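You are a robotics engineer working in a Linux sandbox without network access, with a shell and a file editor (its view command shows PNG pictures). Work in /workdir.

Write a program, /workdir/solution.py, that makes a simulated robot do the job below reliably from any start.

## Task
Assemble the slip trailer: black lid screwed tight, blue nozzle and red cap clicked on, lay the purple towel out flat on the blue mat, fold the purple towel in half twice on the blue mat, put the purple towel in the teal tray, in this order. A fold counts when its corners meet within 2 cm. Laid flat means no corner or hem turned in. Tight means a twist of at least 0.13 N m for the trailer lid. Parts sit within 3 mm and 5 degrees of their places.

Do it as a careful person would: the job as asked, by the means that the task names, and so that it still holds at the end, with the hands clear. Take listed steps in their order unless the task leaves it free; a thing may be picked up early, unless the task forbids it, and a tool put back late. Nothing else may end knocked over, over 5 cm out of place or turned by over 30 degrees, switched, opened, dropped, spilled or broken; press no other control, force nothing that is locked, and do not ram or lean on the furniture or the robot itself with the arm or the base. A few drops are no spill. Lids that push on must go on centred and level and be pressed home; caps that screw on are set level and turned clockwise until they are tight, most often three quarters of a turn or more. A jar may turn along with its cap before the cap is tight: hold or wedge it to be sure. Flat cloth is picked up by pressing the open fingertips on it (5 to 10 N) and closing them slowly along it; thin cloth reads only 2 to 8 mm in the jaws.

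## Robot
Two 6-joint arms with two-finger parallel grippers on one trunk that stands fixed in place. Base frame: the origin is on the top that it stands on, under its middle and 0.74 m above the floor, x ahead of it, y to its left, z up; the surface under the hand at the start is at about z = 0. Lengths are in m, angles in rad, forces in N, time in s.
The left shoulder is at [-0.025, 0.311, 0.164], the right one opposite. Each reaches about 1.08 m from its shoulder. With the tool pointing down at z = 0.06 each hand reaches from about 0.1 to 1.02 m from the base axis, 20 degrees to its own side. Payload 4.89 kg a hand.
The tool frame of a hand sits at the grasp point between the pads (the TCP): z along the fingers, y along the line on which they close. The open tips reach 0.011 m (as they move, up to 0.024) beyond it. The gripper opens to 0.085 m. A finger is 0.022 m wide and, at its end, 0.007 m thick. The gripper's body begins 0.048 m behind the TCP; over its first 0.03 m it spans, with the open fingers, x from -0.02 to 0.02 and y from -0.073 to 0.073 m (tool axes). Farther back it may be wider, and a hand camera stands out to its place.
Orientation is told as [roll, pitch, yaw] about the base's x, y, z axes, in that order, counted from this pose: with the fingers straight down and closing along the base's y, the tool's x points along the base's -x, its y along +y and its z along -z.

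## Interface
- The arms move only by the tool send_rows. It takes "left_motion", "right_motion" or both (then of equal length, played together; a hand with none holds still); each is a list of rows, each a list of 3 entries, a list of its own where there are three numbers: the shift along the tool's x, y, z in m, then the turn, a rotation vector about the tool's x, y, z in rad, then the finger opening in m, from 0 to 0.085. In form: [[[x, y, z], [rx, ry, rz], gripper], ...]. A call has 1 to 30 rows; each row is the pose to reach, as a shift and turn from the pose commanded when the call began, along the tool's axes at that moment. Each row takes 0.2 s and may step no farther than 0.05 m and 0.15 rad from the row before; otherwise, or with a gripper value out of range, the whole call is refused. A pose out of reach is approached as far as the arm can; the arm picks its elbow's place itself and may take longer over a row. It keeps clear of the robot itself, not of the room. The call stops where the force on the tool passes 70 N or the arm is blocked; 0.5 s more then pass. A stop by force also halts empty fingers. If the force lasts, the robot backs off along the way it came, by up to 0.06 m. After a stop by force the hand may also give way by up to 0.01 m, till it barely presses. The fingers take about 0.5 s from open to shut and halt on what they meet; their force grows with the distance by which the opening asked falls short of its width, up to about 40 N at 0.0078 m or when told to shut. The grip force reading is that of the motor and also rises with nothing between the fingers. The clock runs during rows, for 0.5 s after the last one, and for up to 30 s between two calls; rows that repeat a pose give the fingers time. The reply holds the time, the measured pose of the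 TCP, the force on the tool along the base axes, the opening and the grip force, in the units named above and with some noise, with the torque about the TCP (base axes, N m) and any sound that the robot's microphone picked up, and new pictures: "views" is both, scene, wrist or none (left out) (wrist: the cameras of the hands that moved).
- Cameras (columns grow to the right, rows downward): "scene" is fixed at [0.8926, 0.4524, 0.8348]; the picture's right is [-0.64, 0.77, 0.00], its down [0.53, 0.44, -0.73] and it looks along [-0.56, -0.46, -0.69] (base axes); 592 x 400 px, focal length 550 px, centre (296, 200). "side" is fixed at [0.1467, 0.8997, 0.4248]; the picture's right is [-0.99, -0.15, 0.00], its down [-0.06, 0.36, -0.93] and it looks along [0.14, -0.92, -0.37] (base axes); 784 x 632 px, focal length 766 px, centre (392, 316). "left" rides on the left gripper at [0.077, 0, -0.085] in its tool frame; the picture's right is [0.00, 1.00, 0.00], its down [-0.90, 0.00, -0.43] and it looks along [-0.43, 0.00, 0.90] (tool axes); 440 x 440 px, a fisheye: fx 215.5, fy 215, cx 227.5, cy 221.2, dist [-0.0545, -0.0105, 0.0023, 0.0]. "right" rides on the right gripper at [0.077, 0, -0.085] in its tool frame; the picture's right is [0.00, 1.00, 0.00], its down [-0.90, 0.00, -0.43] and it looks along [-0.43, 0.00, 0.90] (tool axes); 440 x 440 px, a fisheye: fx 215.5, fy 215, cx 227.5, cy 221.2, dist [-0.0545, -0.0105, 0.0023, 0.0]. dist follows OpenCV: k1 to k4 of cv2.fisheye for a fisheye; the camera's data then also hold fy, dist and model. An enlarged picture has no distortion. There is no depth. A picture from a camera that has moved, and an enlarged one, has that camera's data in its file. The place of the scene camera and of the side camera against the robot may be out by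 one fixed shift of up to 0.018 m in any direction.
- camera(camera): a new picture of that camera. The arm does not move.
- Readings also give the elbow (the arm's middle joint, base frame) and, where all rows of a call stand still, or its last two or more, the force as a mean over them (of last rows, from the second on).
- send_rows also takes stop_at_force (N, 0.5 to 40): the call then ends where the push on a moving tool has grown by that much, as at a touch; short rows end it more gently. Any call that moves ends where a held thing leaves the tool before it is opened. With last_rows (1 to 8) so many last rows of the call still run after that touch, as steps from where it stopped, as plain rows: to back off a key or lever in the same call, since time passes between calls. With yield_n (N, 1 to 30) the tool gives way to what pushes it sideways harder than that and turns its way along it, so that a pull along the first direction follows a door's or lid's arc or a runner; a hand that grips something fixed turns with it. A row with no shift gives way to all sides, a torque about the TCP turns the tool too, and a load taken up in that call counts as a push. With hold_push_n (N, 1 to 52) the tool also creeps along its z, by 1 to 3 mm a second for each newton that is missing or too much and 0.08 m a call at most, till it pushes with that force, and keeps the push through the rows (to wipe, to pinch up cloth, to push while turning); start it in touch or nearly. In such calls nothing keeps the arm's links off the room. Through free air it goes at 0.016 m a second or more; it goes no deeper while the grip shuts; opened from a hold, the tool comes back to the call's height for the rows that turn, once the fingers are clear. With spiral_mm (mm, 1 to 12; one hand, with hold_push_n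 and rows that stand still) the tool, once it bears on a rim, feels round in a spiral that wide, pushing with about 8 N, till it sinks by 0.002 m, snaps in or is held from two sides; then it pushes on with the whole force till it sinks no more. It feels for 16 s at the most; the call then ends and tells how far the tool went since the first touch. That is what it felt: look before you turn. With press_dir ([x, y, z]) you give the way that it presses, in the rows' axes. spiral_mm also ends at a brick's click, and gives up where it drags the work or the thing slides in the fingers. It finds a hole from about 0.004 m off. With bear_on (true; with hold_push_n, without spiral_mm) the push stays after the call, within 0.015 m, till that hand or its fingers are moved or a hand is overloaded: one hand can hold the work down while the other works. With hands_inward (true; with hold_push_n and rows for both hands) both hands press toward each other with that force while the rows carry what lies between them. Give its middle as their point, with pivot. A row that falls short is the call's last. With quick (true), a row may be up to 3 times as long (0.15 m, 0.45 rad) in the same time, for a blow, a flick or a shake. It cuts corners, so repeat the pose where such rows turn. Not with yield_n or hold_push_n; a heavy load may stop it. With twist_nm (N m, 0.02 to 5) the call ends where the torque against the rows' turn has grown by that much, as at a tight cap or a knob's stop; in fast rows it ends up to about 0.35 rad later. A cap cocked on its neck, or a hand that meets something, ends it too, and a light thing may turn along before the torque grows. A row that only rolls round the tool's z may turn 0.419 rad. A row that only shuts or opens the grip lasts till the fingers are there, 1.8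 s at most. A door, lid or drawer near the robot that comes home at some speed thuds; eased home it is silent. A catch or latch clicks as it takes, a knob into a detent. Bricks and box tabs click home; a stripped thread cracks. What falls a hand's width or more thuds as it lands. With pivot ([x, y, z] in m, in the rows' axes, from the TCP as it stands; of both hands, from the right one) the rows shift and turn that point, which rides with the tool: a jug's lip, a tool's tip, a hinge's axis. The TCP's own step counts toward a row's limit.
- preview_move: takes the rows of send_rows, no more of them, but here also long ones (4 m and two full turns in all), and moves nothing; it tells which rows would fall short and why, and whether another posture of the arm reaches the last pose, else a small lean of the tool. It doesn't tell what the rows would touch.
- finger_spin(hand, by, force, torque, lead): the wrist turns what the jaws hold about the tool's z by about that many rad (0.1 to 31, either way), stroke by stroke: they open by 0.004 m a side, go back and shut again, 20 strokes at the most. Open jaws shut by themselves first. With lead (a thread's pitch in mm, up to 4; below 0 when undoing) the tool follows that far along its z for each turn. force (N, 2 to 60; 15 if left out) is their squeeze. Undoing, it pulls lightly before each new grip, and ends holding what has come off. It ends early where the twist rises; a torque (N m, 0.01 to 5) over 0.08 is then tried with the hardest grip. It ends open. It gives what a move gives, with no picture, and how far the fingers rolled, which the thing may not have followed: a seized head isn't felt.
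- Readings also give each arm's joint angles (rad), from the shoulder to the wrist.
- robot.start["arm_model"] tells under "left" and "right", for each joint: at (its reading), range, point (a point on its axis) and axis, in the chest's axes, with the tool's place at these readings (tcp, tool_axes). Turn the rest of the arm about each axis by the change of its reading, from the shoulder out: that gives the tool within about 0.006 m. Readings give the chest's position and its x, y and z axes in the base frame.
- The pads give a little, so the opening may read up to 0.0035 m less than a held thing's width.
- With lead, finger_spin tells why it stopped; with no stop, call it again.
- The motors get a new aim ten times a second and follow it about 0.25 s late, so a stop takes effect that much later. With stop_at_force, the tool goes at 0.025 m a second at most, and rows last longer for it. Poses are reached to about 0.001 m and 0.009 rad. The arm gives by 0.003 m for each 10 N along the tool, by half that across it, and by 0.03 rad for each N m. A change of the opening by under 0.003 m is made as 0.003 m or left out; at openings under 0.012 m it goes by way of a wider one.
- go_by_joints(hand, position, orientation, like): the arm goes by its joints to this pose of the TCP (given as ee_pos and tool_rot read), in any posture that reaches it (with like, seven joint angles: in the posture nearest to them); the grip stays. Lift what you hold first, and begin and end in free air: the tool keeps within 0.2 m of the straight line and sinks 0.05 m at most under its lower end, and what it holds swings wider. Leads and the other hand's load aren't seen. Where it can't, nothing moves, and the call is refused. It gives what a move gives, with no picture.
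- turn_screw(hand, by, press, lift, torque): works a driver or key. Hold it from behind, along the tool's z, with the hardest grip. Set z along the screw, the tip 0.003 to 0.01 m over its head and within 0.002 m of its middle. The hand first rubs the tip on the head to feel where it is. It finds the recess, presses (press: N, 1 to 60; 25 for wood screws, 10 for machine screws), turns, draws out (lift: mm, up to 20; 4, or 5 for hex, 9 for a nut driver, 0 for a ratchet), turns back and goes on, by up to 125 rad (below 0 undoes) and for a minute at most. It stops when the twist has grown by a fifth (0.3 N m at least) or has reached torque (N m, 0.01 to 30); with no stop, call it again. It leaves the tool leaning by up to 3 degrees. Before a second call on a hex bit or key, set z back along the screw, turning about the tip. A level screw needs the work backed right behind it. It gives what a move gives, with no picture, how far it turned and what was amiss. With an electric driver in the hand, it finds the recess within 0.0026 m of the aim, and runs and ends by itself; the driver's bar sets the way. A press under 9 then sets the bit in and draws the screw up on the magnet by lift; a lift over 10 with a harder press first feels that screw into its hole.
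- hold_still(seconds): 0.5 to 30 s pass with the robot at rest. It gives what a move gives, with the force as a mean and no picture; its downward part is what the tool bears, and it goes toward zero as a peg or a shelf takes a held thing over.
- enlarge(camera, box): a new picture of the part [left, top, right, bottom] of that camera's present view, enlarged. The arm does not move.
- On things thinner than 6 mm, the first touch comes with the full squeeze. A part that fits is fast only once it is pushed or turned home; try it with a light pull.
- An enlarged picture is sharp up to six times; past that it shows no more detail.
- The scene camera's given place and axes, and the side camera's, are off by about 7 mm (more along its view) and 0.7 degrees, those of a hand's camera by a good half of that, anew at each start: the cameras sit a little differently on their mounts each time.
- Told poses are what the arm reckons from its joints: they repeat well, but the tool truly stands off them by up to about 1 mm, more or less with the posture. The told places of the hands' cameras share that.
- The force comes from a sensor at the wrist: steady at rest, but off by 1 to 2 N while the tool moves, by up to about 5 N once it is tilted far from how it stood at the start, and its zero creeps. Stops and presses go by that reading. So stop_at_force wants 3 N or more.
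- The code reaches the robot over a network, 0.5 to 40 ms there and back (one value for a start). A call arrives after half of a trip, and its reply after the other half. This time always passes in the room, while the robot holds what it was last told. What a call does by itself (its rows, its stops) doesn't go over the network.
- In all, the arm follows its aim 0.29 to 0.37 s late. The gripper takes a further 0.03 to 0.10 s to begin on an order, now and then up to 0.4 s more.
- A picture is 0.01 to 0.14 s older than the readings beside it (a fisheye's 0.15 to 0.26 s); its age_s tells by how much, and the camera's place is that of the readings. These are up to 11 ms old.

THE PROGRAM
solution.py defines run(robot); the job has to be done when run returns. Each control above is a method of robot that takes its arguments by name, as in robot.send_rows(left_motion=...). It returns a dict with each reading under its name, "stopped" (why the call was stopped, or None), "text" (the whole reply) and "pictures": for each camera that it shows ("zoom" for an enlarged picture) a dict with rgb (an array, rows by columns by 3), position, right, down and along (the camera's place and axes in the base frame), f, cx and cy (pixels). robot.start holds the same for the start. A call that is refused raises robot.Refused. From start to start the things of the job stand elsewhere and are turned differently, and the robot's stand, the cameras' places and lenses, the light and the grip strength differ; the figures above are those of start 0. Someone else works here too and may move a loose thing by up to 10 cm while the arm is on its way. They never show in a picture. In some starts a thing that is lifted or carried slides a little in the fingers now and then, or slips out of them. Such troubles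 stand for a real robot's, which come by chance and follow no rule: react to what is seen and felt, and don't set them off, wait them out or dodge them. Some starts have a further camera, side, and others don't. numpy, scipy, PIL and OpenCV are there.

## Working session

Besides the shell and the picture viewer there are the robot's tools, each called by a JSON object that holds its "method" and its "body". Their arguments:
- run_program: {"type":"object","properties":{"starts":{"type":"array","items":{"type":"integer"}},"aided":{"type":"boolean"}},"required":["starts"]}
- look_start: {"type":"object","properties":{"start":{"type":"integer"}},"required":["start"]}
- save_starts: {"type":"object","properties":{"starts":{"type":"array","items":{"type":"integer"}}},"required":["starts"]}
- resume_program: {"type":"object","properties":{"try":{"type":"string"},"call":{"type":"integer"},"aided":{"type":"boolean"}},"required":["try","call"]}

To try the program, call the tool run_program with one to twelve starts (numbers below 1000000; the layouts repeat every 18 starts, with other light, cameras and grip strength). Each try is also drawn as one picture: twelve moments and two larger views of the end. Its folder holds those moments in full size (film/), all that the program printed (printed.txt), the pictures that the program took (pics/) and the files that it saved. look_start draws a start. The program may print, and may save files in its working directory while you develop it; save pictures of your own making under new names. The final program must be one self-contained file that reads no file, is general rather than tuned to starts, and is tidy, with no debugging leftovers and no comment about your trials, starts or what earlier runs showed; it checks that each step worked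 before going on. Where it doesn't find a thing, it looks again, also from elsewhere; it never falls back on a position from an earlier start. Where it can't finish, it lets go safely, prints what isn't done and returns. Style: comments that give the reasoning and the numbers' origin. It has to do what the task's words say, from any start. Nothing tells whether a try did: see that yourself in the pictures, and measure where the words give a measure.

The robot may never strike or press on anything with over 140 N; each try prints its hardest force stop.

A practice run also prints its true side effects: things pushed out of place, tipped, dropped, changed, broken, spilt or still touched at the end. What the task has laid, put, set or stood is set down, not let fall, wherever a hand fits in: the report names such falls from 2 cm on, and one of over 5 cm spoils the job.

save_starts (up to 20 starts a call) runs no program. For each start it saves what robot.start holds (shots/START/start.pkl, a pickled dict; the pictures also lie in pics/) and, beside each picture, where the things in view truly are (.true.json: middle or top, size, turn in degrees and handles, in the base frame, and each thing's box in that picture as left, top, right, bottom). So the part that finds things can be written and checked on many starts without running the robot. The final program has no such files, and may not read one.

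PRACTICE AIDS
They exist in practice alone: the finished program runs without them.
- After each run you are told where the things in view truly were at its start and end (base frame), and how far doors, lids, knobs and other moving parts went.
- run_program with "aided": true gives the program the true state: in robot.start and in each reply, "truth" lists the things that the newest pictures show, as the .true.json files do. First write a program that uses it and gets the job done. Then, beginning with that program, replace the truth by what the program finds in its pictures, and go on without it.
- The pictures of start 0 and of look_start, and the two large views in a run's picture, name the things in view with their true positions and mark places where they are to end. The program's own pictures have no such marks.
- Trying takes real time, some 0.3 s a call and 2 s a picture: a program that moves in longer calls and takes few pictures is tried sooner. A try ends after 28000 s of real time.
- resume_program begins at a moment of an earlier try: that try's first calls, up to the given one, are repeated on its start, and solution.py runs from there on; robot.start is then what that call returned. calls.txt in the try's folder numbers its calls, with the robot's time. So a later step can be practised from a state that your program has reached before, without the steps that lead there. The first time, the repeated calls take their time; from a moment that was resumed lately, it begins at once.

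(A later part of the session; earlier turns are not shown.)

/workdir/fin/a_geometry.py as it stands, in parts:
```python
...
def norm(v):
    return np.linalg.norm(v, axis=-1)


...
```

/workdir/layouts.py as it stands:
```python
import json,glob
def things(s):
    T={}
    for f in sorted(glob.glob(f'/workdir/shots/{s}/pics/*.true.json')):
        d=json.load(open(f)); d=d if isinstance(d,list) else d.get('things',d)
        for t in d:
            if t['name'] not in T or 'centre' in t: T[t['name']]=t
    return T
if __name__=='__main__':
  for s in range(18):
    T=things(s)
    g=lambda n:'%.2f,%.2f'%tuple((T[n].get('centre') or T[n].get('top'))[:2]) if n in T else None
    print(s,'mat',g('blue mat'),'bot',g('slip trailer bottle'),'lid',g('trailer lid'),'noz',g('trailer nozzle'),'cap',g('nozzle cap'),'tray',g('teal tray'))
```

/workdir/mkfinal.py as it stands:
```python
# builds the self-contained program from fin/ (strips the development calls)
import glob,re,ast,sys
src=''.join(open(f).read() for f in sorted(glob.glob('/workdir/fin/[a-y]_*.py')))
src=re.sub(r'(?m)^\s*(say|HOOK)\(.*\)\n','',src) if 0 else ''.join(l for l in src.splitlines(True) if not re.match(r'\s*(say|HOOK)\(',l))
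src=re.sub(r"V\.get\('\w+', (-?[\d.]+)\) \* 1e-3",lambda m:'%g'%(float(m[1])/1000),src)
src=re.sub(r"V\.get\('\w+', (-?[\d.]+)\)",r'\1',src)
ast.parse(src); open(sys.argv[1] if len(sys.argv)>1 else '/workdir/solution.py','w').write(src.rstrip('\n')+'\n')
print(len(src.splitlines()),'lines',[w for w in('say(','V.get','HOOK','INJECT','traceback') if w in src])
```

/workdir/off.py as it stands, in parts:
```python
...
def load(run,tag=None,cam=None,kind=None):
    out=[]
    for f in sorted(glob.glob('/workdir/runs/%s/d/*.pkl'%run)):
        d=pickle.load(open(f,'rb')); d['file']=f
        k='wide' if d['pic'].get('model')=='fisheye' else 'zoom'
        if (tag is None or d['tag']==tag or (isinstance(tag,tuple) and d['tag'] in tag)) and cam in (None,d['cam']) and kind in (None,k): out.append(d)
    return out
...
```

```bash
cd /workdir; cat > v/t.py <<'E'
from off import *
r='093_start277'
last={}
for d in load(r):
    for n,t in d['truth'].items():
        if n in d['seen'] and 'towel' not in n:
            p=np.array(t.get('centre') or t['top'])
            if n in last and norm(p-last[n])>0.004: print(d['file'][-7:],n,last[n],p,d['last']['time'])
            last[n]=p
E
./py v/t.py; grep -n -E "TROUBLE|CYCLE|TIP" runs/093_start277/log.txt | cut -c1-160
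```

```text
019.pkl slip trailer bottle [ 0.562 -0.212  0.042] [ 0.524 -0.157  0.042] 34.1
019.pkl clay pat [ 0.86  -0.25   0.134] [ 0.86  -0.4    0.134] 34.1
023.pkl teal tray [ 0.364 -0.431  0.02 ] [ 0.364 -0.431  0.004] 40.2
027.pkl teal tray [ 0.364 -0.431  0.004] [ 0.364 -0.431  0.02 ] 46.4
063.pkl teal tray [ 0.364 -0.431  0.02 ] [ 0.364 -0.431  0.004] 117.4
063.pkl folded orange t-shirt [0.35  0.492 0.01 ] [0.351 0.5   0.031] 117.4
078.pkl teal tray [ 0.364 -0.431  0.004] [ 0.364 -0.431  0.02 ] 149.5
110.pkl slip trailer bottle [ 0.524 -0.157  0.042] [ 0.525 -0.162  0.042] 214.4
138.pkl clay pat [ 0.86  -0.4    0.134] [ 0.86  -0.25   0.134] 266.7
147.pkl folded orange t-shirt [0.351 0.5   0.031] [0.35  0.492 0.01 ] 281.0
171.pkl clay pat [ 0.86  -0.25   0.134] [ 0.86  -0.325  0.134] 332.0
186.pkl teal tray [ 0.364 -0.431  0.02 ] [ 0.363 -0.437  0.02 ] 365.1
190.pkl clay pat [ 0.86  -0.325  0.134] [ 0.86  -0.4    0.134] 371.8
236.pkl teal tray [ 0.363 -0.437  0.02 ] [ 0.363 -0.437  0.004] 489.4
236.pkl folded orange t-shirt [0.35  0.492 0.01 ] [0.351 0.5   0.031] 489.4
251.pkl teal tray [ 0.363 -0.437  0.004] [ 0.363 -0.437  0.02 ] 522.6
329.pkl clay pat [ 0.86  -0.4    0.134] [ 0.86  -0.25   0.134] 656.2
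338.pkl folded orange t-shirt [0.351 0.5   0.031] [0.35  0.492 0.01 ] 670.4
362.pkl clay pat [ 0.86  -0.25   0.134] [ 0.86  -0.325  0.134] 721.4
373.pkl teal tray [ 0.363 -0.437  0.02 ] [ 0.362 -0.444  0.02 ] 746.6
373.pkl clay pat [ 0.86  -0.325  0.134] [ 0.86  -0.25   0.134] 746.6
377.pkl clay pat [ 0.86  -0.25   0.134] [ 0.86  -0.4    0.134] 752.5
388.pkl clay pat [ 0.86  -0.4    0.134] [ 0.86  -0.25   0.134] 776.3
392.pkl clay pat [ 0.86  -0.25   0.134] [ 0.86  -0.4    0.134] 782.3
26:CYCLE 0 {}
30:TIP (array([0.4302, 0.1048, 0.    ]), array([ 0.9833,  0.1822, -0.    ]), 0.04)
218:TROUBLE forced tray 
223:CYCLE 1 {}
249:TIP (array([0.5246, 0.1923, 0.    ]), array([ 0.9461,  0.3239, -0.    ]), 0.04)
```

```bash
cd /workdir; cp -r fin fin_ctx16; python3 mkfinal.py && python3 lint.py solution.py 108; wc solution.py; cp solution.py sol_final1.py
```

```text
2123 lines []
unused arg mat 562
unused arg mat 567
unused arg mat 572
undefined set()
  2123  12713 103836 solution.py
```

{"method": "run_program", "body": {"starts": [285,286,287,288,289,290,291,292,293,294,295,296]}}

```text
start 285: the program ran to its end; ended at 620 s after 357 calls; force stops 0; side effects: none; picture: runs/094_start285/film.png
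truly, at the start (base frame, m): slip trailer bottle middle [0.119, -0.085, 0.042], turned -110.0 degrees; trailer lid middle [0.21, -0.16, 0.013], turned -161.0 degrees; trailer nozzle middle [0.499, -0.137, 0.007], turned -173.0 degrees; nozzle cap middle [0.309, -0.167, 0.008], turned 119.0 degrees; purple towel middle [0.25, 0.222, 0.021], its own corners [[0.169, 0.204, 0.003], [0.273, 0.298, 0.004], [0.382, 0.205, 0.003], [0.189, 0.125, 0.003]], 29% lying open; blue mat top [0.37, 0.175, 0.0], turned -90.0 degrees; teal tray top [0.315, -0.351, 0.004], turned -80.0 degrees; teal tray middle [0.315, -0.351, 0.02], turned 10.0 degrees; round sponge middle [0.82, -0.41, 0.134]; clay pat middle [0.81, -0.225, 0.134], turned -79.0 degrees; word stamp middle [0.79, -0.81, 0.149], turned -175.0 degrees
truly, at the end (base frame, m): slip trailer bottle middle [0.12, -0.139, 0.042], turned 117.0 degrees; trailer lid middle [0.12, -0.139, 0.083], turned 169.0 degrees; trailer nozzle middle [0.12, -0.139, 0.103], turned 153.0 degrees; nozzle cap middle [0.12, -0.139, 0.115], turned -23.0 degrees; purple towel middle [0.3, -0.397, 0.016], its own corners [[0.401, -0.438, 0.03], [0.393, -0.45, 0.034], [0.399, -0.45, 0.008], [0.407, -0.438, 0.007]], 27% lying open; blue mat top [0.37, 0.175, 0.0], turned -90.0 degrees; teal tray top [0.316, -0.354, 0.004], turned -80.0 degrees; folded orange t-shirt middle [0.301, 0.6, 0.031], turned -89.0 degrees; folded orange t-shirt middle [0.3, 0.592, 0.01], turned -91.0 degrees; teal tray middle [0.316, -0.354, 0.02], turned 10.0 degrees; orange t-shirt middle [0.605, 0.625, 0.036], its own corners (two of the hem, then the upper outer ends) [[0.535, 0.623, 0.006], [0.596, 0.624, 0.006], [0.635, 0.529, 0.005], [0.548, 0.706, 0.009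]], the middle of its top edge [0.69, 0.627, 0.007], 19% lying open; shirt basket middle [0.6, 0.62, 0.03], turned -90.0 degrees; round sponge middle [0.82, -0.41, 0.134]
truly, parts that move: clay scale tare button slides from 0 (shut) to 2 (open) mm: -0 at the start, -0 to -0 on the way, -0 at the end
Done.

start 286: the program ran to its end; ended at 642 s after 393 calls; force stops 0; side effects: none; picture: runs/094_start286/film.png
truly, at the start (base frame, m): slip trailer bottle middle [0.53, -0.168, 0.042], turned 169.0 degrees; trailer lid middle [0.407, -0.199, 0.013], turned 145.0 degrees; trailer nozzle middle [0.257, -0.175, 0.007], turned -163.0 degrees; nozzle cap middle [0.475, -0.21, 0.008], turned -83.0 degrees; purple towel middle [0.3, 0.172, 0.021], its own corners [[0.219, 0.154, 0.003], [0.323, 0.248, 0.004], [0.432, 0.155, 0.003], [0.239, 0.075, 0.003]], 29% lying open; blue mat top [0.42, 0.125, 0.0], turned -90.0 degrees; teal tray top [0.33, -0.395, 0.004], turned -94.0 degrees; teal tray middle [0.33, -0.395, 0.02], turned -4.0 degrees; clay pat middle [0.86, -0.2, 0.134], turned -79.0 degrees
truly, at the end (base frame, m): slip trailer bottle middle [0.531, -0.168, 0.042], turned 37.0 degrees; trailer lid middle [0.531, -0.168, 0.083], turned -12.0 degrees; trailer nozzle middle [0.531, -0.168, 0.103], turned -29.0 degrees; nozzle cap middle [0.531, -0.168, 0.115], turned 54.0 degrees; purple towel middle [0.31, -0.434, 0.016], its own corners [[0.402, -0.5, 0.029], [0.396, -0.51, 0.01], [0.386, -0.509, 0.007], [0.398, -0.501, 0.007]], 27% lying open; blue mat top [0.42, 0.125, 0.0], turned -90.0 degrees; teal tray top [0.33, -0.397, 0.004], turned -94.0 degrees; folded orange t-shirt middle [0.351, 0.55, 0.031], turned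 -89.0 degrees; folded orange t-shirt middle [0.35, 0.542, 0.01], turned -91.0 degrees; teal tray middle [0.33, -0.397, 0.02], turned -4.0 degrees; orange t-shirt middle [0.655, 0.575, 0.036], its own corners (two of the hem, then the upper outer ends) [[0.585, 0.573, 0.006], [0.646, 0.574, 0.006], [0.685, 0.479, 0.005], [0.598, 0.656, 0.009]], the middle of its top edge [0.74, 0.577, 0.007], 19% lying open; shirt basket middle [0.65, 0.57, 0.03], turned -90.0 degrees
truly, parts that move: clay scale tare button slides from 0 (shut) to 2 (open) mm: -0 at the start, -0 to -0 on the way, -0 at the end
Done.

start 287: the program ran to its end; ended at 675 s after 406 calls; force stops 0; side effects: none; picture: runs/094_start287/film.png
truly, at the start (base frame, m): slip trailer bottle middle [0.583, -0.319, 0.042], turned 60.0 degrees; trailer lid middle [0.441, -0.272, 0.013], turned 137.0 degrees; trailer nozzle middle [0.352, -0.26, 0.007], turned 149.0 degrees; nozzle cap middle [0.321, -0.328, 0.008], turned -3.0 degrees; purple towel middle [0.3, 0.072, 0.021], its own corners [[0.219, 0.054, 0.003], [0.323, 0.148, 0.004], [0.432, 0.055, 0.003], [0.239, -0.025, 0.003]], 29% lying open; blue mat top [0.42, 0.025, 0.0], turned -90.0 degrees; teal tray top [0.369, -0.48, 0.004], turned -86.0 degrees; teal tray middle [0.369, -0.48, 0.02], turned 4.0 degrees
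truly, at the end (base frame, m): slip trailer bottle middle [0.585, -0.32, 0.042], turned -72.0 degrees; trailer lid middle [0.585, -0.32, 0.083], turned 9.0 degrees; trailer nozzle middle [0.585, -0.32, 0.103], turned -37.0 degrees; nozzle cap middle [0.585, -0.319, 0.115], turned -11.0 degrees; purple towel middle [0.35, -0.528, 0.016], its own corners [[0.449, -0.579, 0.032], [0.447, -0.588, 0.014], [0.446, -0.587, 0.009], [0.452, -0.578, 0.007]], 27% lying open; blue mat top [0.42, 0.025, 0.0], turned -90.0 degrees; teal tray top [0.37, -0.484, 0.004], turned -86.0 degrees; teal tray middle [0.37, -0.484, 0.02], turned 4.0 degrees; folded orange t-shirt middle [0.351, 0.45, 0.031], turned -89.0 degrees; folded orange t-shirt middle [0.35, 0.442, 0.01], turned -91.0 degrees; orange t-shirt middle [0.655, 0.475, 0.036], its own corners (two of the hem, then the upper outer ends) [[0.585, 0.473, 0.006], [0.646, 0.474, 0.006], [0.685, 0.379, 0.005], [0.598, 0.556, 0.009]], the middle of its top edge [0.74, 0.477, 0.007], 19% lying open; shirt basket middle [0.65, 0.47, 0.03], turned -90.0 degrees
truly, parts that move: clay scale tare button slides from 0 (shut) to 2 (open) mm: -0 at the start, -0 to -0 on the way, -0 at the end
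Done.

start 288: the program ran to its end; ended at 608 s after 357 calls; force stops 0; side effects: none; picture: runs/094_start288/film.png
truly, at the start (base frame, m): slip trailer bottle middle [0.543, -0.162, 0.042], turned 14.0 degrees; trailer lid middle [0.409, -0.198, 0.013], turned -108.0 degrees; trailer nozzle middle [0.233, -0.135, 0.007], turned -75.0 degrees; nozzle cap middle [0.278, -0.233, 0.008], turned 59.0 degrees; purple towel middle [0.3, 0.172, 0.021], its own corners [[0.219, 0.154, 0.003], [0.323, 0.248, 0.004], [0.432, 0.155, 0.003], [0.239, 0.074, 0.003]], 29% lying open; blue mat top [0.42, 0.125, 0.0], turned -90.0 degrees; teal tray top [0.489, -0.382, 0.004], turned -85.0 degrees; teal tray middle [0.489, -0.382, 0.02], turned 5.0 degrees; clay pat middle [0.86, -0.2, 0.134], turned -79.0 degrees
truly, at the end (base frame, m): slip trailer bottle middle [0.543, -0.163, 0.042], turned -118.0 degrees; trailer lid middle [0.543, -0.163, 0.083], turned -173.0 degrees; trailer nozzle middle [0.543, -0.163, 0.103], turned -28.0 degrees; nozzle cap middle [0.543, -0.163, 0.115], turned -35.0 degrees; purple towel middle [0.467, -0.431, 0.016], its own corners [[0.569, -0.48, 0.03], [0.568, -0.488, 0.013], [0.565, -0.485, 0.01], [0.568, -0.479, 0.007]], 26% lying open; blue mat top [0.42, 0.125, 0.0], turned -90.0 degrees; teal tray top [0.489, -0.386, 0.004], turned -85.0 degrees; folded orange t-shirt middle [0.351, 0.55, 0.031], turned -89.0 degrees; folded orange t-shirt middle [0.35, 0.542, 0.01], turned -91.0 degrees; teal tray middle [0.489, -0.386, 0.02], turned 5.0 degrees; orange t-shirt middle [0.655, 0.575, 0.036], its own corners (two of the hem, then the upper outer ends) [[0.585, 0.573, 0.006], [0.647, 0.574, 0.006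], [0.685, 0.479, 0.005], [0.598, 0.655, 0.009]], the middle of its top edge [0.74, 0.577, 0.007], 19% lying open; shirt basket middle [0.65, 0.57, 0.03], turned -90.0 degrees
truly, parts that move: clay scale tare button slides from 0 (shut) to 2 (open) mm: -0 at the start, -0 to -0 on the way, -0 at the end
Done.

start 289: the program ran to its end; ended at 630 s after 352 calls; force stops 0; side effects: none; picture: runs/094_start289/film.png
truly, at the start (base frame, m): slip trailer bottle middle [0.511, -0.189, 0.042], turned -31.0 degrees; trailer lid middle [0.213, -0.176, 0.013], turned -91.0 degrees; trailer nozzle middle [0.337, -0.222, 0.007], turned -31.0 degrees; nozzle cap middle [0.248, -0.225, 0.008], turned 94.0 degrees; purple towel middle [0.25, 0.172, 0.021], its own corners [[0.169, 0.154, 0.003], [0.273, 0.248, 0.004], [0.382, 0.155, 0.003], [0.189, 0.075, 0.003]], 29% lying open; blue mat top [0.37, 0.125, 0.0], turned -90.0 degrees; teal tray top [0.42, -0.414, 0.004], turned -75.0 degrees; teal tray middle [0.42, -0.414, 0.02], turned 15.0 degrees
truly, at the end (base frame, m): slip trailer bottle middle [0.517, -0.186, 0.042], turned -164.0 degrees; trailer lid middle [0.517, -0.186, 0.083], turned 168.0 degrees; trailer nozzle middle [0.517, -0.186, 0.103], turned 4.0 degrees; nozzle cap middle [0.517, -0.186, 0.115], turned 10.0 degrees; purple towel middle [0.413, -0.462, 0.016], its own corners [[0.521, -0.489, 0.031], [0.519, -0.503, 0.014], [0.519, -0.502, 0.008], [0.519, -0.494, 0.007]], 27% lying open; blue mat top [0.37, 0.125, 0.0], turned -90.0 degrees; teal tray top [0.421, -0.417, 0.004], turned -75.0 degrees; folded orange t-shirt middle [0.301, 0.55, 0.031], turned -89.0 degrees; teal tray middle [0.421, -0.417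, 0.02], turned 15.0 degrees; folded orange t-shirt middle [0.3, 0.542, 0.01], turned -91.0 degrees; orange t-shirt middle [0.605, 0.575, 0.036], its own corners (two of the hem, then the upper outer ends) [[0.535, 0.573, 0.006], [0.596, 0.574, 0.006], [0.635, 0.479, 0.005], [0.548, 0.656, 0.009]], the middle of its top edge [0.69, 0.577, 0.007], 19% lying open; shirt basket middle [0.6, 0.57, 0.03], turned -90.0 degrees; round sponge middle [0.82, -0.46, 0.134]; clay pat middle [0.81, -0.35, 0.134], turned -81.0 degrees
truly, parts that move: clay scale tare button slides from 0 (shut) to 2 (open) mm: -0 at the start, -0 to -0 on the way, -0 at the end
Done.

start 290: the program ran to its end; ended at 670 s after 377 calls; force stops 0; side effects: none; picture: runs/094_start290/film.png
truly, at the start (base frame, m): slip trailer bottle middle [0.579, -0.176, 0.042], turned -90.0 degrees; trailer lid middle [0.358, -0.207, 0.013], turned -66.0 degrees; trailer nozzle middle [0.222, -0.265, 0.007], turned 170.0 degrees; nozzle cap middle [0.487, -0.168, 0.008], turned 136.0 degrees; purple towel middle [0.3, 0.172, 0.021], its own corners [[0.219, 0.154, 0.003], [0.323, 0.248, 0.004], [0.432, 0.155, 0.003], [0.239, 0.074, 0.003]], 29% lying open; blue mat top [0.42, 0.125, 0.0], turned -90.0 degrees; teal tray top [0.451, -0.405, 0.004], turned -76.0 degrees; teal tray middle [0.451, -0.405, 0.02], turned 14.0 degrees
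truly, at the end (base frame, m): slip trailer bottle middle [0.581, -0.177, 0.042], turned 139.0 degrees; trailer lid middle [0.581, -0.177, 0.083], turned 166.0 degrees; trailer nozzle middle [0.581, -0.177, 0.103], turned 16.0 degrees; nozzle cap middle [0.581, -0.177, 0.115], turned 13.0 degrees; purple towel middle [0.438, -0.451, 0.016], its own corners [[0.548, -0.483, 0.03], [0.542, -0.496, 0.013], [0.544, -0.492, 0.01], [0.543, -0.485, 0.007]], 27% lying open; blue mat top [0.42, 0.125, 0.0], turned -90.0 degrees; teal tray top [0.451, -0.407, 0.004], turned -76.0 degrees; folded orange t-shirt middle [0.351, 0.55, 0.031], turned -89.0 degrees; teal tray middle [0.451, -0.407, 0.02], turned 14.0 degrees; folded orange t-shirt middle [0.35, 0.542, 0.01], turned -91.0 degrees; orange t-shirt middle [0.655, 0.575, 0.036], its own corners (two of the hem, then the upper outer ends) [[0.585, 0.573, 0.006], [0.647, 0.574, 0.006], [0.685, 0.479, 0.005], [0.598, 0.655, 0.009]], the middle of its top edge [0.74, 0.577, 0.007], 19% lying open; shirt basket middle [0.65, 0.57, 0.03], turned -90.0 degrees
truly, parts that move: clay scale tare button slides from 0 (shut) to 2 (open) mm: -0 at the start, -0 to -0 on the way, -0 at the end
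Done.

start 291: the program ran to its end; ended at 626 s after 378 calls; force stops 0; side effects: none; picture: runs/094_start291/film.png
truly, at the start (base frame, m): slip trailer bottle middle [0.501, -0.186, 0.042], turned -41.0 degrees; trailer lid middle [0.402, -0.205, 0.013], turned 78.0 degrees; trailer nozzle middle [0.348, -0.168, 0.007], turned 51.0 degrees; nozzle cap middle [0.301, -0.201, 0.008], turned -13.0 degrees; purple towel middle [0.3, 0.172, 0.021], its own corners [[0.219, 0.154, 0.003], [0.323, 0.248, 0.004], [0.432, 0.155, 0.003], [0.239, 0.075, 0.003]], 29% lying open; blue mat top [0.42, 0.125, 0.0], turned -90.0 degrees; teal tray top [0.417, -0.397, 0.004], turned -77.0 degrees; teal tray middle [0.417, -0.397, 0.02], turned 13.0 degrees; word stamp middle [0.84, -0.86, 0.149], turned -175.0 degrees
truly, at the end (base frame, m): slip trailer bottle middle [0.505, -0.186, 0.042], turned -171.0 degrees; trailer lid middle [0.505, -0.186, 0.083], turned -18.0 degrees; trailer nozzle middle [0.505, -0.186, 0.103], turned -32.0 degrees; nozzle cap middle [0.505, -0.186, 0.115], turned -56.0 degrees; purple towel middle [0.403, -0.444, 0.016], its own corners [[0.51, -0.477, 0.03], [0.509, -0.49, 0.013], [0.504, -0.491, 0.008], [0.506, -0.483, 0.007]], 27% lying open; blue mat top [0.42, 0.125, 0.0], turned -90.0 degrees; teal tray top [0.418, -0.4, 0.004], turned -77.0 degrees; folded orange t-shirt middle [0.351, 0.55, 0.031], turned -89.0 degrees; teal tray middle [0.418, -0.4, 0.02], turned 13.0 degrees; folded orange t-shirt middle [0.35, 0.542, 0.01], turned -91.0 degrees; orange t-shirt middle [0.655, 0.575, 0.036], its own corners (two of the hem, then the upper outer ends) [[0.585, 0.573, 0.006], [0.646, 0.574, 0.006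], [0.685, 0.479, 0.005], [0.598, 0.656, 0.009]], the middle of its top edge [0.74, 0.577, 0.007], 19% lying open; shirt basket middle [0.65, 0.57, 0.03], turned -90.0 degrees
truly, parts that move: clay scale tare button slides from 0 (shut) to 2 (open) mm: -0 at the start, -0 to -0 on the way, -0 at the end
Mishap: the fingers missed the cap.
Done.

start 292: the program ran to its end; ended at 609 s after 368 calls; force stops 0; side effects: none; picture: runs/094_start292/film.png
truly, at the start (base frame, m): slip trailer bottle middle [0.427, -0.225, 0.042], turned -122.0 degrees; trailer lid middle [0.155, -0.22, 0.013], turned -88.0 degrees; trailer nozzle middle [0.309, -0.231, 0.007], turned -28.0 degrees; nozzle cap middle [0.501, -0.227, 0.008], turned 64.0 degrees; purple towel middle [0.25, 0.122, 0.021], its own corners [[0.169, 0.104, 0.003], [0.273, 0.198, 0.004], [0.382, 0.105, 0.003], [0.189, 0.024, 0.003]], 29% lying open; blue mat top [0.37, 0.075, 0.0], turned -90.0 degrees; teal tray top [0.361, -0.448, 0.004], turned -101.0 degrees; teal tray middle [0.361, -0.448, 0.02], turned -11.0 degrees
truly, at the end (base frame, m): slip trailer bottle middle [0.429, -0.225, 0.042], turned 107.0 degrees; trailer lid middle [0.429, -0.225, 0.083], turned 113.0 degrees; trailer nozzle middle [0.429, -0.225, 0.103], turned 7.0 degrees; nozzle cap middle [0.429, -0.225, 0.115], turned -83.0 degrees; purple towel middle [0.331, -0.49, 0.016], its own corners [[0.419, -0.562, 0.03], [0.412, -0.572, 0.014], [0.409, -0.572, 0.008], [0.41, -0.564, 0.007]], 27% lying open; blue mat top [0.37, 0.075, 0.0], turned -90.0 degrees; teal tray top [0.36, -0.452, 0.004], turned -101.0 degrees; folded orange t-shirt middle [0.301, 0.5, 0.031], turned -89.0 degrees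; teal tray middle [0.36, -0.452, 0.02], turned -11.0 degrees; folded orange t-shirt middle [0.3, 0.492, 0.01], turned -91.0 degrees; orange t-shirt middle [0.605, 0.525, 0.036], its own corners (two of the hem, then the upper outer ends) [[0.535, 0.523, 0.006], [0.597, 0.524, 0.006], [0.635, 0.429, 0.005], [0.548, 0.605, 0.009]], the middle of its top edge [0.69, 0.527, 0.007], 19% lying open; shirt basket middle [0.6, 0.52, 0.03], turned -90.0 degrees; round sponge middle [0.82, -0.51, 0.134]; clay pat middle [0.81, -0.4, 0.134], turned -81.0 degrees; clay pat middle [0.81, -0.325, 0.134], turned -79.0 degrees
truly, parts that move: clay scale tare button slides from 0 (shut) to 2 (open) mm: -0 at the start, -0 to -0 on the way, -0 at the end
Done.

start 293: the program ran to its end; ended at 583 s after 341 calls; force stops 0; side effects: none; picture: runs/094_start293/film.png
truly, at the start (base frame, m): slip trailer bottle middle [0.235, -0.223, 0.042], turned 10.0 degrees; trailer lid middle [0.553, -0.229, 0.013], turned -9.0 degrees; trailer nozzle middle [0.389, -0.249, 0.007], turned -22.0 degrees; nozzle cap middle [0.485, -0.272, 0.008], turned 161.0 degrees; purple towel middle [0.25, 0.122, 0.021], its own corners [[0.169, 0.104, 0.003], [0.273, 0.198, 0.004], [0.382, 0.105, 0.003], [0.189, 0.025, 0.003]], 29% lying open; blue mat top [0.37, 0.075, 0.0], turned -90.0 degrees; teal tray top [0.339, -0.437, 0.004], turned -84.0 degrees; clay pat middle [0.81, -0.25, 0.134], turned -79.0 degrees; teal tray middle [0.339, -0.437, 0.02], turned 6.0 degrees; round sponge middle [0.82, -0.51, 0.134]; clay pat middle [0.81, -0.325, 0.134], turned -79.0 degrees
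truly, at the end (base frame, m): slip trailer bottle middle [0.236, -0.225, 0.042], turned -71.0 degrees; trailer lid middle [0.236, -0.225, 0.083], turned -124.0 degrees; trailer nozzle middle [0.236, -0.225, 0.103], turned 110.0 degrees; nozzle cap middle [0.236, -0.225, 0.115], turned 37.0 degrees; purple towel middle [0.324, -0.484, 0.016], its own corners [[0.428, -0.529, 0.029], [0.425, -0.541, 0.014], [0.422, -0.54, 0.009], [0.424, -0.534, 0.007]], 26% lying open; blue mat top [0.37, 0.075, 0.0], turned -90.0 degrees; teal tray top [0.34, -0.441, 0.004], turned -84.0 degrees; folded orange t-shirt middle [0.301, 0.5, 0.031], turned -89.0 degrees; teal tray middle [0.34, -0.441, 0.02], turned 6.0 degrees; folded orange t-shirt middle [0.3, 0.492, 0.01], turned -91.0 degrees; orange t-shirt middle [0.605, 0.525, 0.036], its own corners (two of the hem, then the upper outer ends) [[0.535, 0.523, 0.006], [0.596, 0.524, 0.006], [0.635, 0.429, 0.005], [0.548, 0.606, 0.009]], the middle of its top edge [0.69, 0.527, 0.007], 19% lying open; shirt basket middle [0.6, 0.52, 0.03], turned -90.0 degrees; round sponge middle [0.82, -0.51, 0.134]; clay pat middle [0.81, -0.4, 0.134], turned -81.0 degrees; clay pat middle [0.81, -0.325, 0.134], turned -79.0 degrees
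truly, parts that move: clay scale tare button slides from 0 (shut) to 2 (open) mm: -0 at the start, -0 to -0 on the way, -0 at the end
Done.

start 294: the program ran to its end; ended at 679 s after 397 calls; force stops 0; side effects: none; picture: runs/094_start294/film.png
truly, at the start (base frame, m): slip trailer bottle middle [0.625, -0.282, 0.042], turned 106.0 degrees; trailer lid middle [0.452, -0.262, 0.013], turned 144.0 degrees; trailer nozzle middle [0.363, -0.27, 0.007], turned 154.0 degrees; nozzle cap middle [0.515, -0.31, 0.008], turned 6.0 degrees; purple towel middle [0.3, 0.072, 0.021], its own corners [[0.219, 0.054, 0.003], [0.323, 0.148, 0.004], [0.432, 0.055, 0.003], [0.239, -0.025, 0.003]], 29% lying open; blue mat top [0.42, 0.025, 0.0], turned -90.0 degrees; teal tray top [0.343, -0.499, 0.004], turned -71.0 degrees; teal tray middle [0.343, -0.499, 0.02], turned 19.0 degrees
truly, at the end (base frame, m): slip trailer bottle middle [0.622, -0.281, 0.042], turned -27.0 degrees; trailer lid middle [0.622, -0.281, 0.083], turned -27.0 degrees; trailer nozzle middle [0.622, -0.281, 0.103], turned -37.0 degrees; nozzle cap middle [0.622, -0.281, 0.115], turned -57.0 degrees; purple towel middle [0.339, -0.549, 0.016], its own corners [[0.449, -0.566, 0.031], [0.447, -0.582, 0.013], [0.448, -0.58, 0.008], [0.447, -0.573, 0.007]], 27% lying open; blue mat top [0.42, 0.025, 0.0], turned -90.0 degrees; teal tray top [0.344, -0.503, 0.004], turned -71.0 degrees; folded orange t-shirt middle [0.351, 0.45, 0.031], turned -89.0 degrees; teal tray middle [0.344, -0.503, 0.02], turned 19.0 degrees; folded orange t-shirt middle [0.35, 0.442, 0.01], turned -91.0 degrees; orange t-shirt middle [0.655, 0.475, 0.036], its own corners (two of the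 hem, then the upper outer ends) [[0.585, 0.473, 0.006], [0.646, 0.474, 0.006], [0.685, 0.379, 0.005], [0.598, 0.556, 0.009]], the middle of its top edge [0.74, 0.477, 0.007], 19% lying open; shirt basket middle [0.65, 0.47, 0.03], turned -90.0 degrees
truly, parts that move: clay scale tare button slides from 0 (shut) to 2 (open) mm: -0 at the start, -0 to -0 on the way, -0 at the end
Done.

start 295: the program ran to its end; ended at 661 s after 395 calls; force stops 0; side effects: none; picture: runs/094_start295/film.png
truly, at the start (base frame, m): slip trailer bottle middle [0.562, -0.212, 0.042], turned -61.0 degrees; trailer lid middle [0.438, -0.245, 0.013], turned -55.0 degrees; trailer nozzle middle [0.335, -0.245, 0.007], turned -90.0 degrees; nozzle cap middle [0.179, -0.233, 0.008], turned -171.0 degrees; purple towel middle [0.3, 0.122, 0.021], its own corners [[0.219, 0.104, 0.003], [0.323, 0.198, 0.004], [0.432, 0.105, 0.003], [0.239, 0.024, 0.003]], 29% lying open; blue mat top [0.42, 0.075, 0.0], turned -90.0 degrees; teal tray top [0.364, -0.431, 0.004], turned -101.0 degrees; teal tray middle [0.364, -0.431, 0.02], turned -11.0 degrees; clay pat middle [0.86, -0.25, 0.134], turned -79.0 degrees; clay pat middle [0.86, -0.325, 0.134], turned -79.0 degrees
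truly, at the end (base frame, m): slip trailer bottle middle [0.562, -0.212, 0.042], turned -153.0 degrees; trailer lid middle [0.562, -0.212, 0.083], turned -140.0 degrees; trailer nozzle middle [0.562, -0.212, 0.103], turned -20.0 degrees; nozzle cap middle [0.562, -0.212, 0.115], turned -30.0 degrees; purple towel middle [0.333, -0.467, 0.016], its own corners [[0.417, -0.543, 0.032], [0.41, -0.553, 0.012], [0.405, -0.549, 0.008], [0.416, -0.542, 0.007]], 27% lying open; blue mat top [0.42, 0.075, 0.0], turned -90.0 degrees; teal tray top [0.364, -0.433, 0.004], turned -101.0 degrees; folded orange t-shirt middle [0.351, 0.5, 0.031], turned -89.0 degrees; teal tray middle [0.364, -0.433, 0.02], turned -11.0 degrees; folded orange t-shirt middle [0.35, 0.492, 0.01], turned -91.0 degrees; orange t-shirt middle [0.655, 0.525, 0.036], its own corners (two of the hem, then the upper outer ends) [[0.585, 0.523, 0.006], [0.647, 0.524, 0.006], [0.685, 0.429, 0.005], [0.598, 0.605, 0.009]], the middle of its top edge [0.74, 0.527, 0.007], 19% lying open; shirt basket middle [0.65, 0.52, 0.03], turned -90.0 degrees
truly, parts that move: clay scale tare button slides from 0 (shut) to 2 (open) mm: -0 at the start, -0 to -0 on the way, -0 at the end
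Mishap: the fingers missed the cap.
Done.

start 296: the program ran to its end; ended at 669 s after 404 calls; force stops 0; side effects: none; picture: runs/094_start296/film.png
truly, at the start (base frame, m): slip trailer bottle middle [0.584, -0.116, 0.042], turned 92.0 degrees; trailer lid middle [0.16, -0.069, 0.013], turned 109.0 degrees; trailer nozzle middle [0.245, -0.153, 0.007], turned -60.0 degrees; nozzle cap middle [0.453, -0.114, 0.008], turned -153.0 degrees; purple towel middle [0.3, 0.222, 0.021], its own corners [[0.219, 0.204, 0.003], [0.323, 0.298, 0.004], [0.432, 0.205, 0.003], [0.239, 0.124, 0.003]], 29% lying open; blue mat top [0.42, 0.175, 0.0], turned -90.0 degrees; teal tray top [0.527, -0.344, 0.004], turned -116.0 degrees; teal tray middle [0.527, -0.344, 0.02], turned -26.0 degrees; round sponge middle [0.87, -0.41, 0.134]; clay pat middle [0.86, -0.3, 0.134], turned -81.0 degrees; clay pat middle [0.86, -0.15, 0.134], turned -79.0 degrees; clay pat middle [0.86, -0.225, 0.134], turned -79.0 degrees; tile press die tray middle [0.97, -0.612, 0.141], slid to 0.0 (shut 0.0, open 0.115); word stamp middle [0.84, -0.81, 0.149], turned -175.0 degrees
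truly, at the end (base frame, m): slip trailer bottle middle [0.578, -0.133, 0.042], turned -42.0 degrees; trailer lid middle [0.578, -0.133, 0.083], turned -27.0 degrees; trailer nozzle middle [0.578, -0.133, 0.103], turned 6.0 degrees; nozzle cap middle [0.578, -0.133, 0.115], turned 114.0 degrees; purple towel middle [0.483, -0.371, 0.015], its own corners [[0.545, -0.462, 0.03], [0.538, -0.472, 0.014], [0.537, -0.472, 0.008], [0.542, -0.465, 0.007]], 27% lying open; blue mat top [0.42, 0.175, 0.0], turned -90.0 degrees; teal tray top [0.526, -0.347, 0.004], turned -115.0 degrees; folded orange t-shirt middle [0.351, 0.6, 0.031], turned -89.0 degrees; folded orange t-shirt middle [0.35, 0.592, 0.01], turned -91.0 degrees; teal tray middle [0.526, -0.347, 0.02], turned -25.0 degrees; orange t-shirt middle [0.655, 0.625, 0.036], its own corners (two of the hem, then the upper outer ends) [[0.585, 0.623, 0.006], [0.647, 0.624, 0.006], [0.685, 0.529, 0.005], [0.598, 0.705, 0.009]], the middle of its top edge [0.74, 0.627, 0.007], 19% lying open; shirt basket middle [0.65, 0.62, 0.03], turned -90.0 degrees
truly, parts that move: tile press die tray slides from 0 (shut) to 115 (open) mm: 0 at the start, 0 to 0 on the way, 0 at the end; clay scale tare button slides from 0 (shut) to 2 (open) mm: -0 at the start, -0 to -0 on the way, -0 at the end
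Mishap: the fingers missed the cap.
Done.
```

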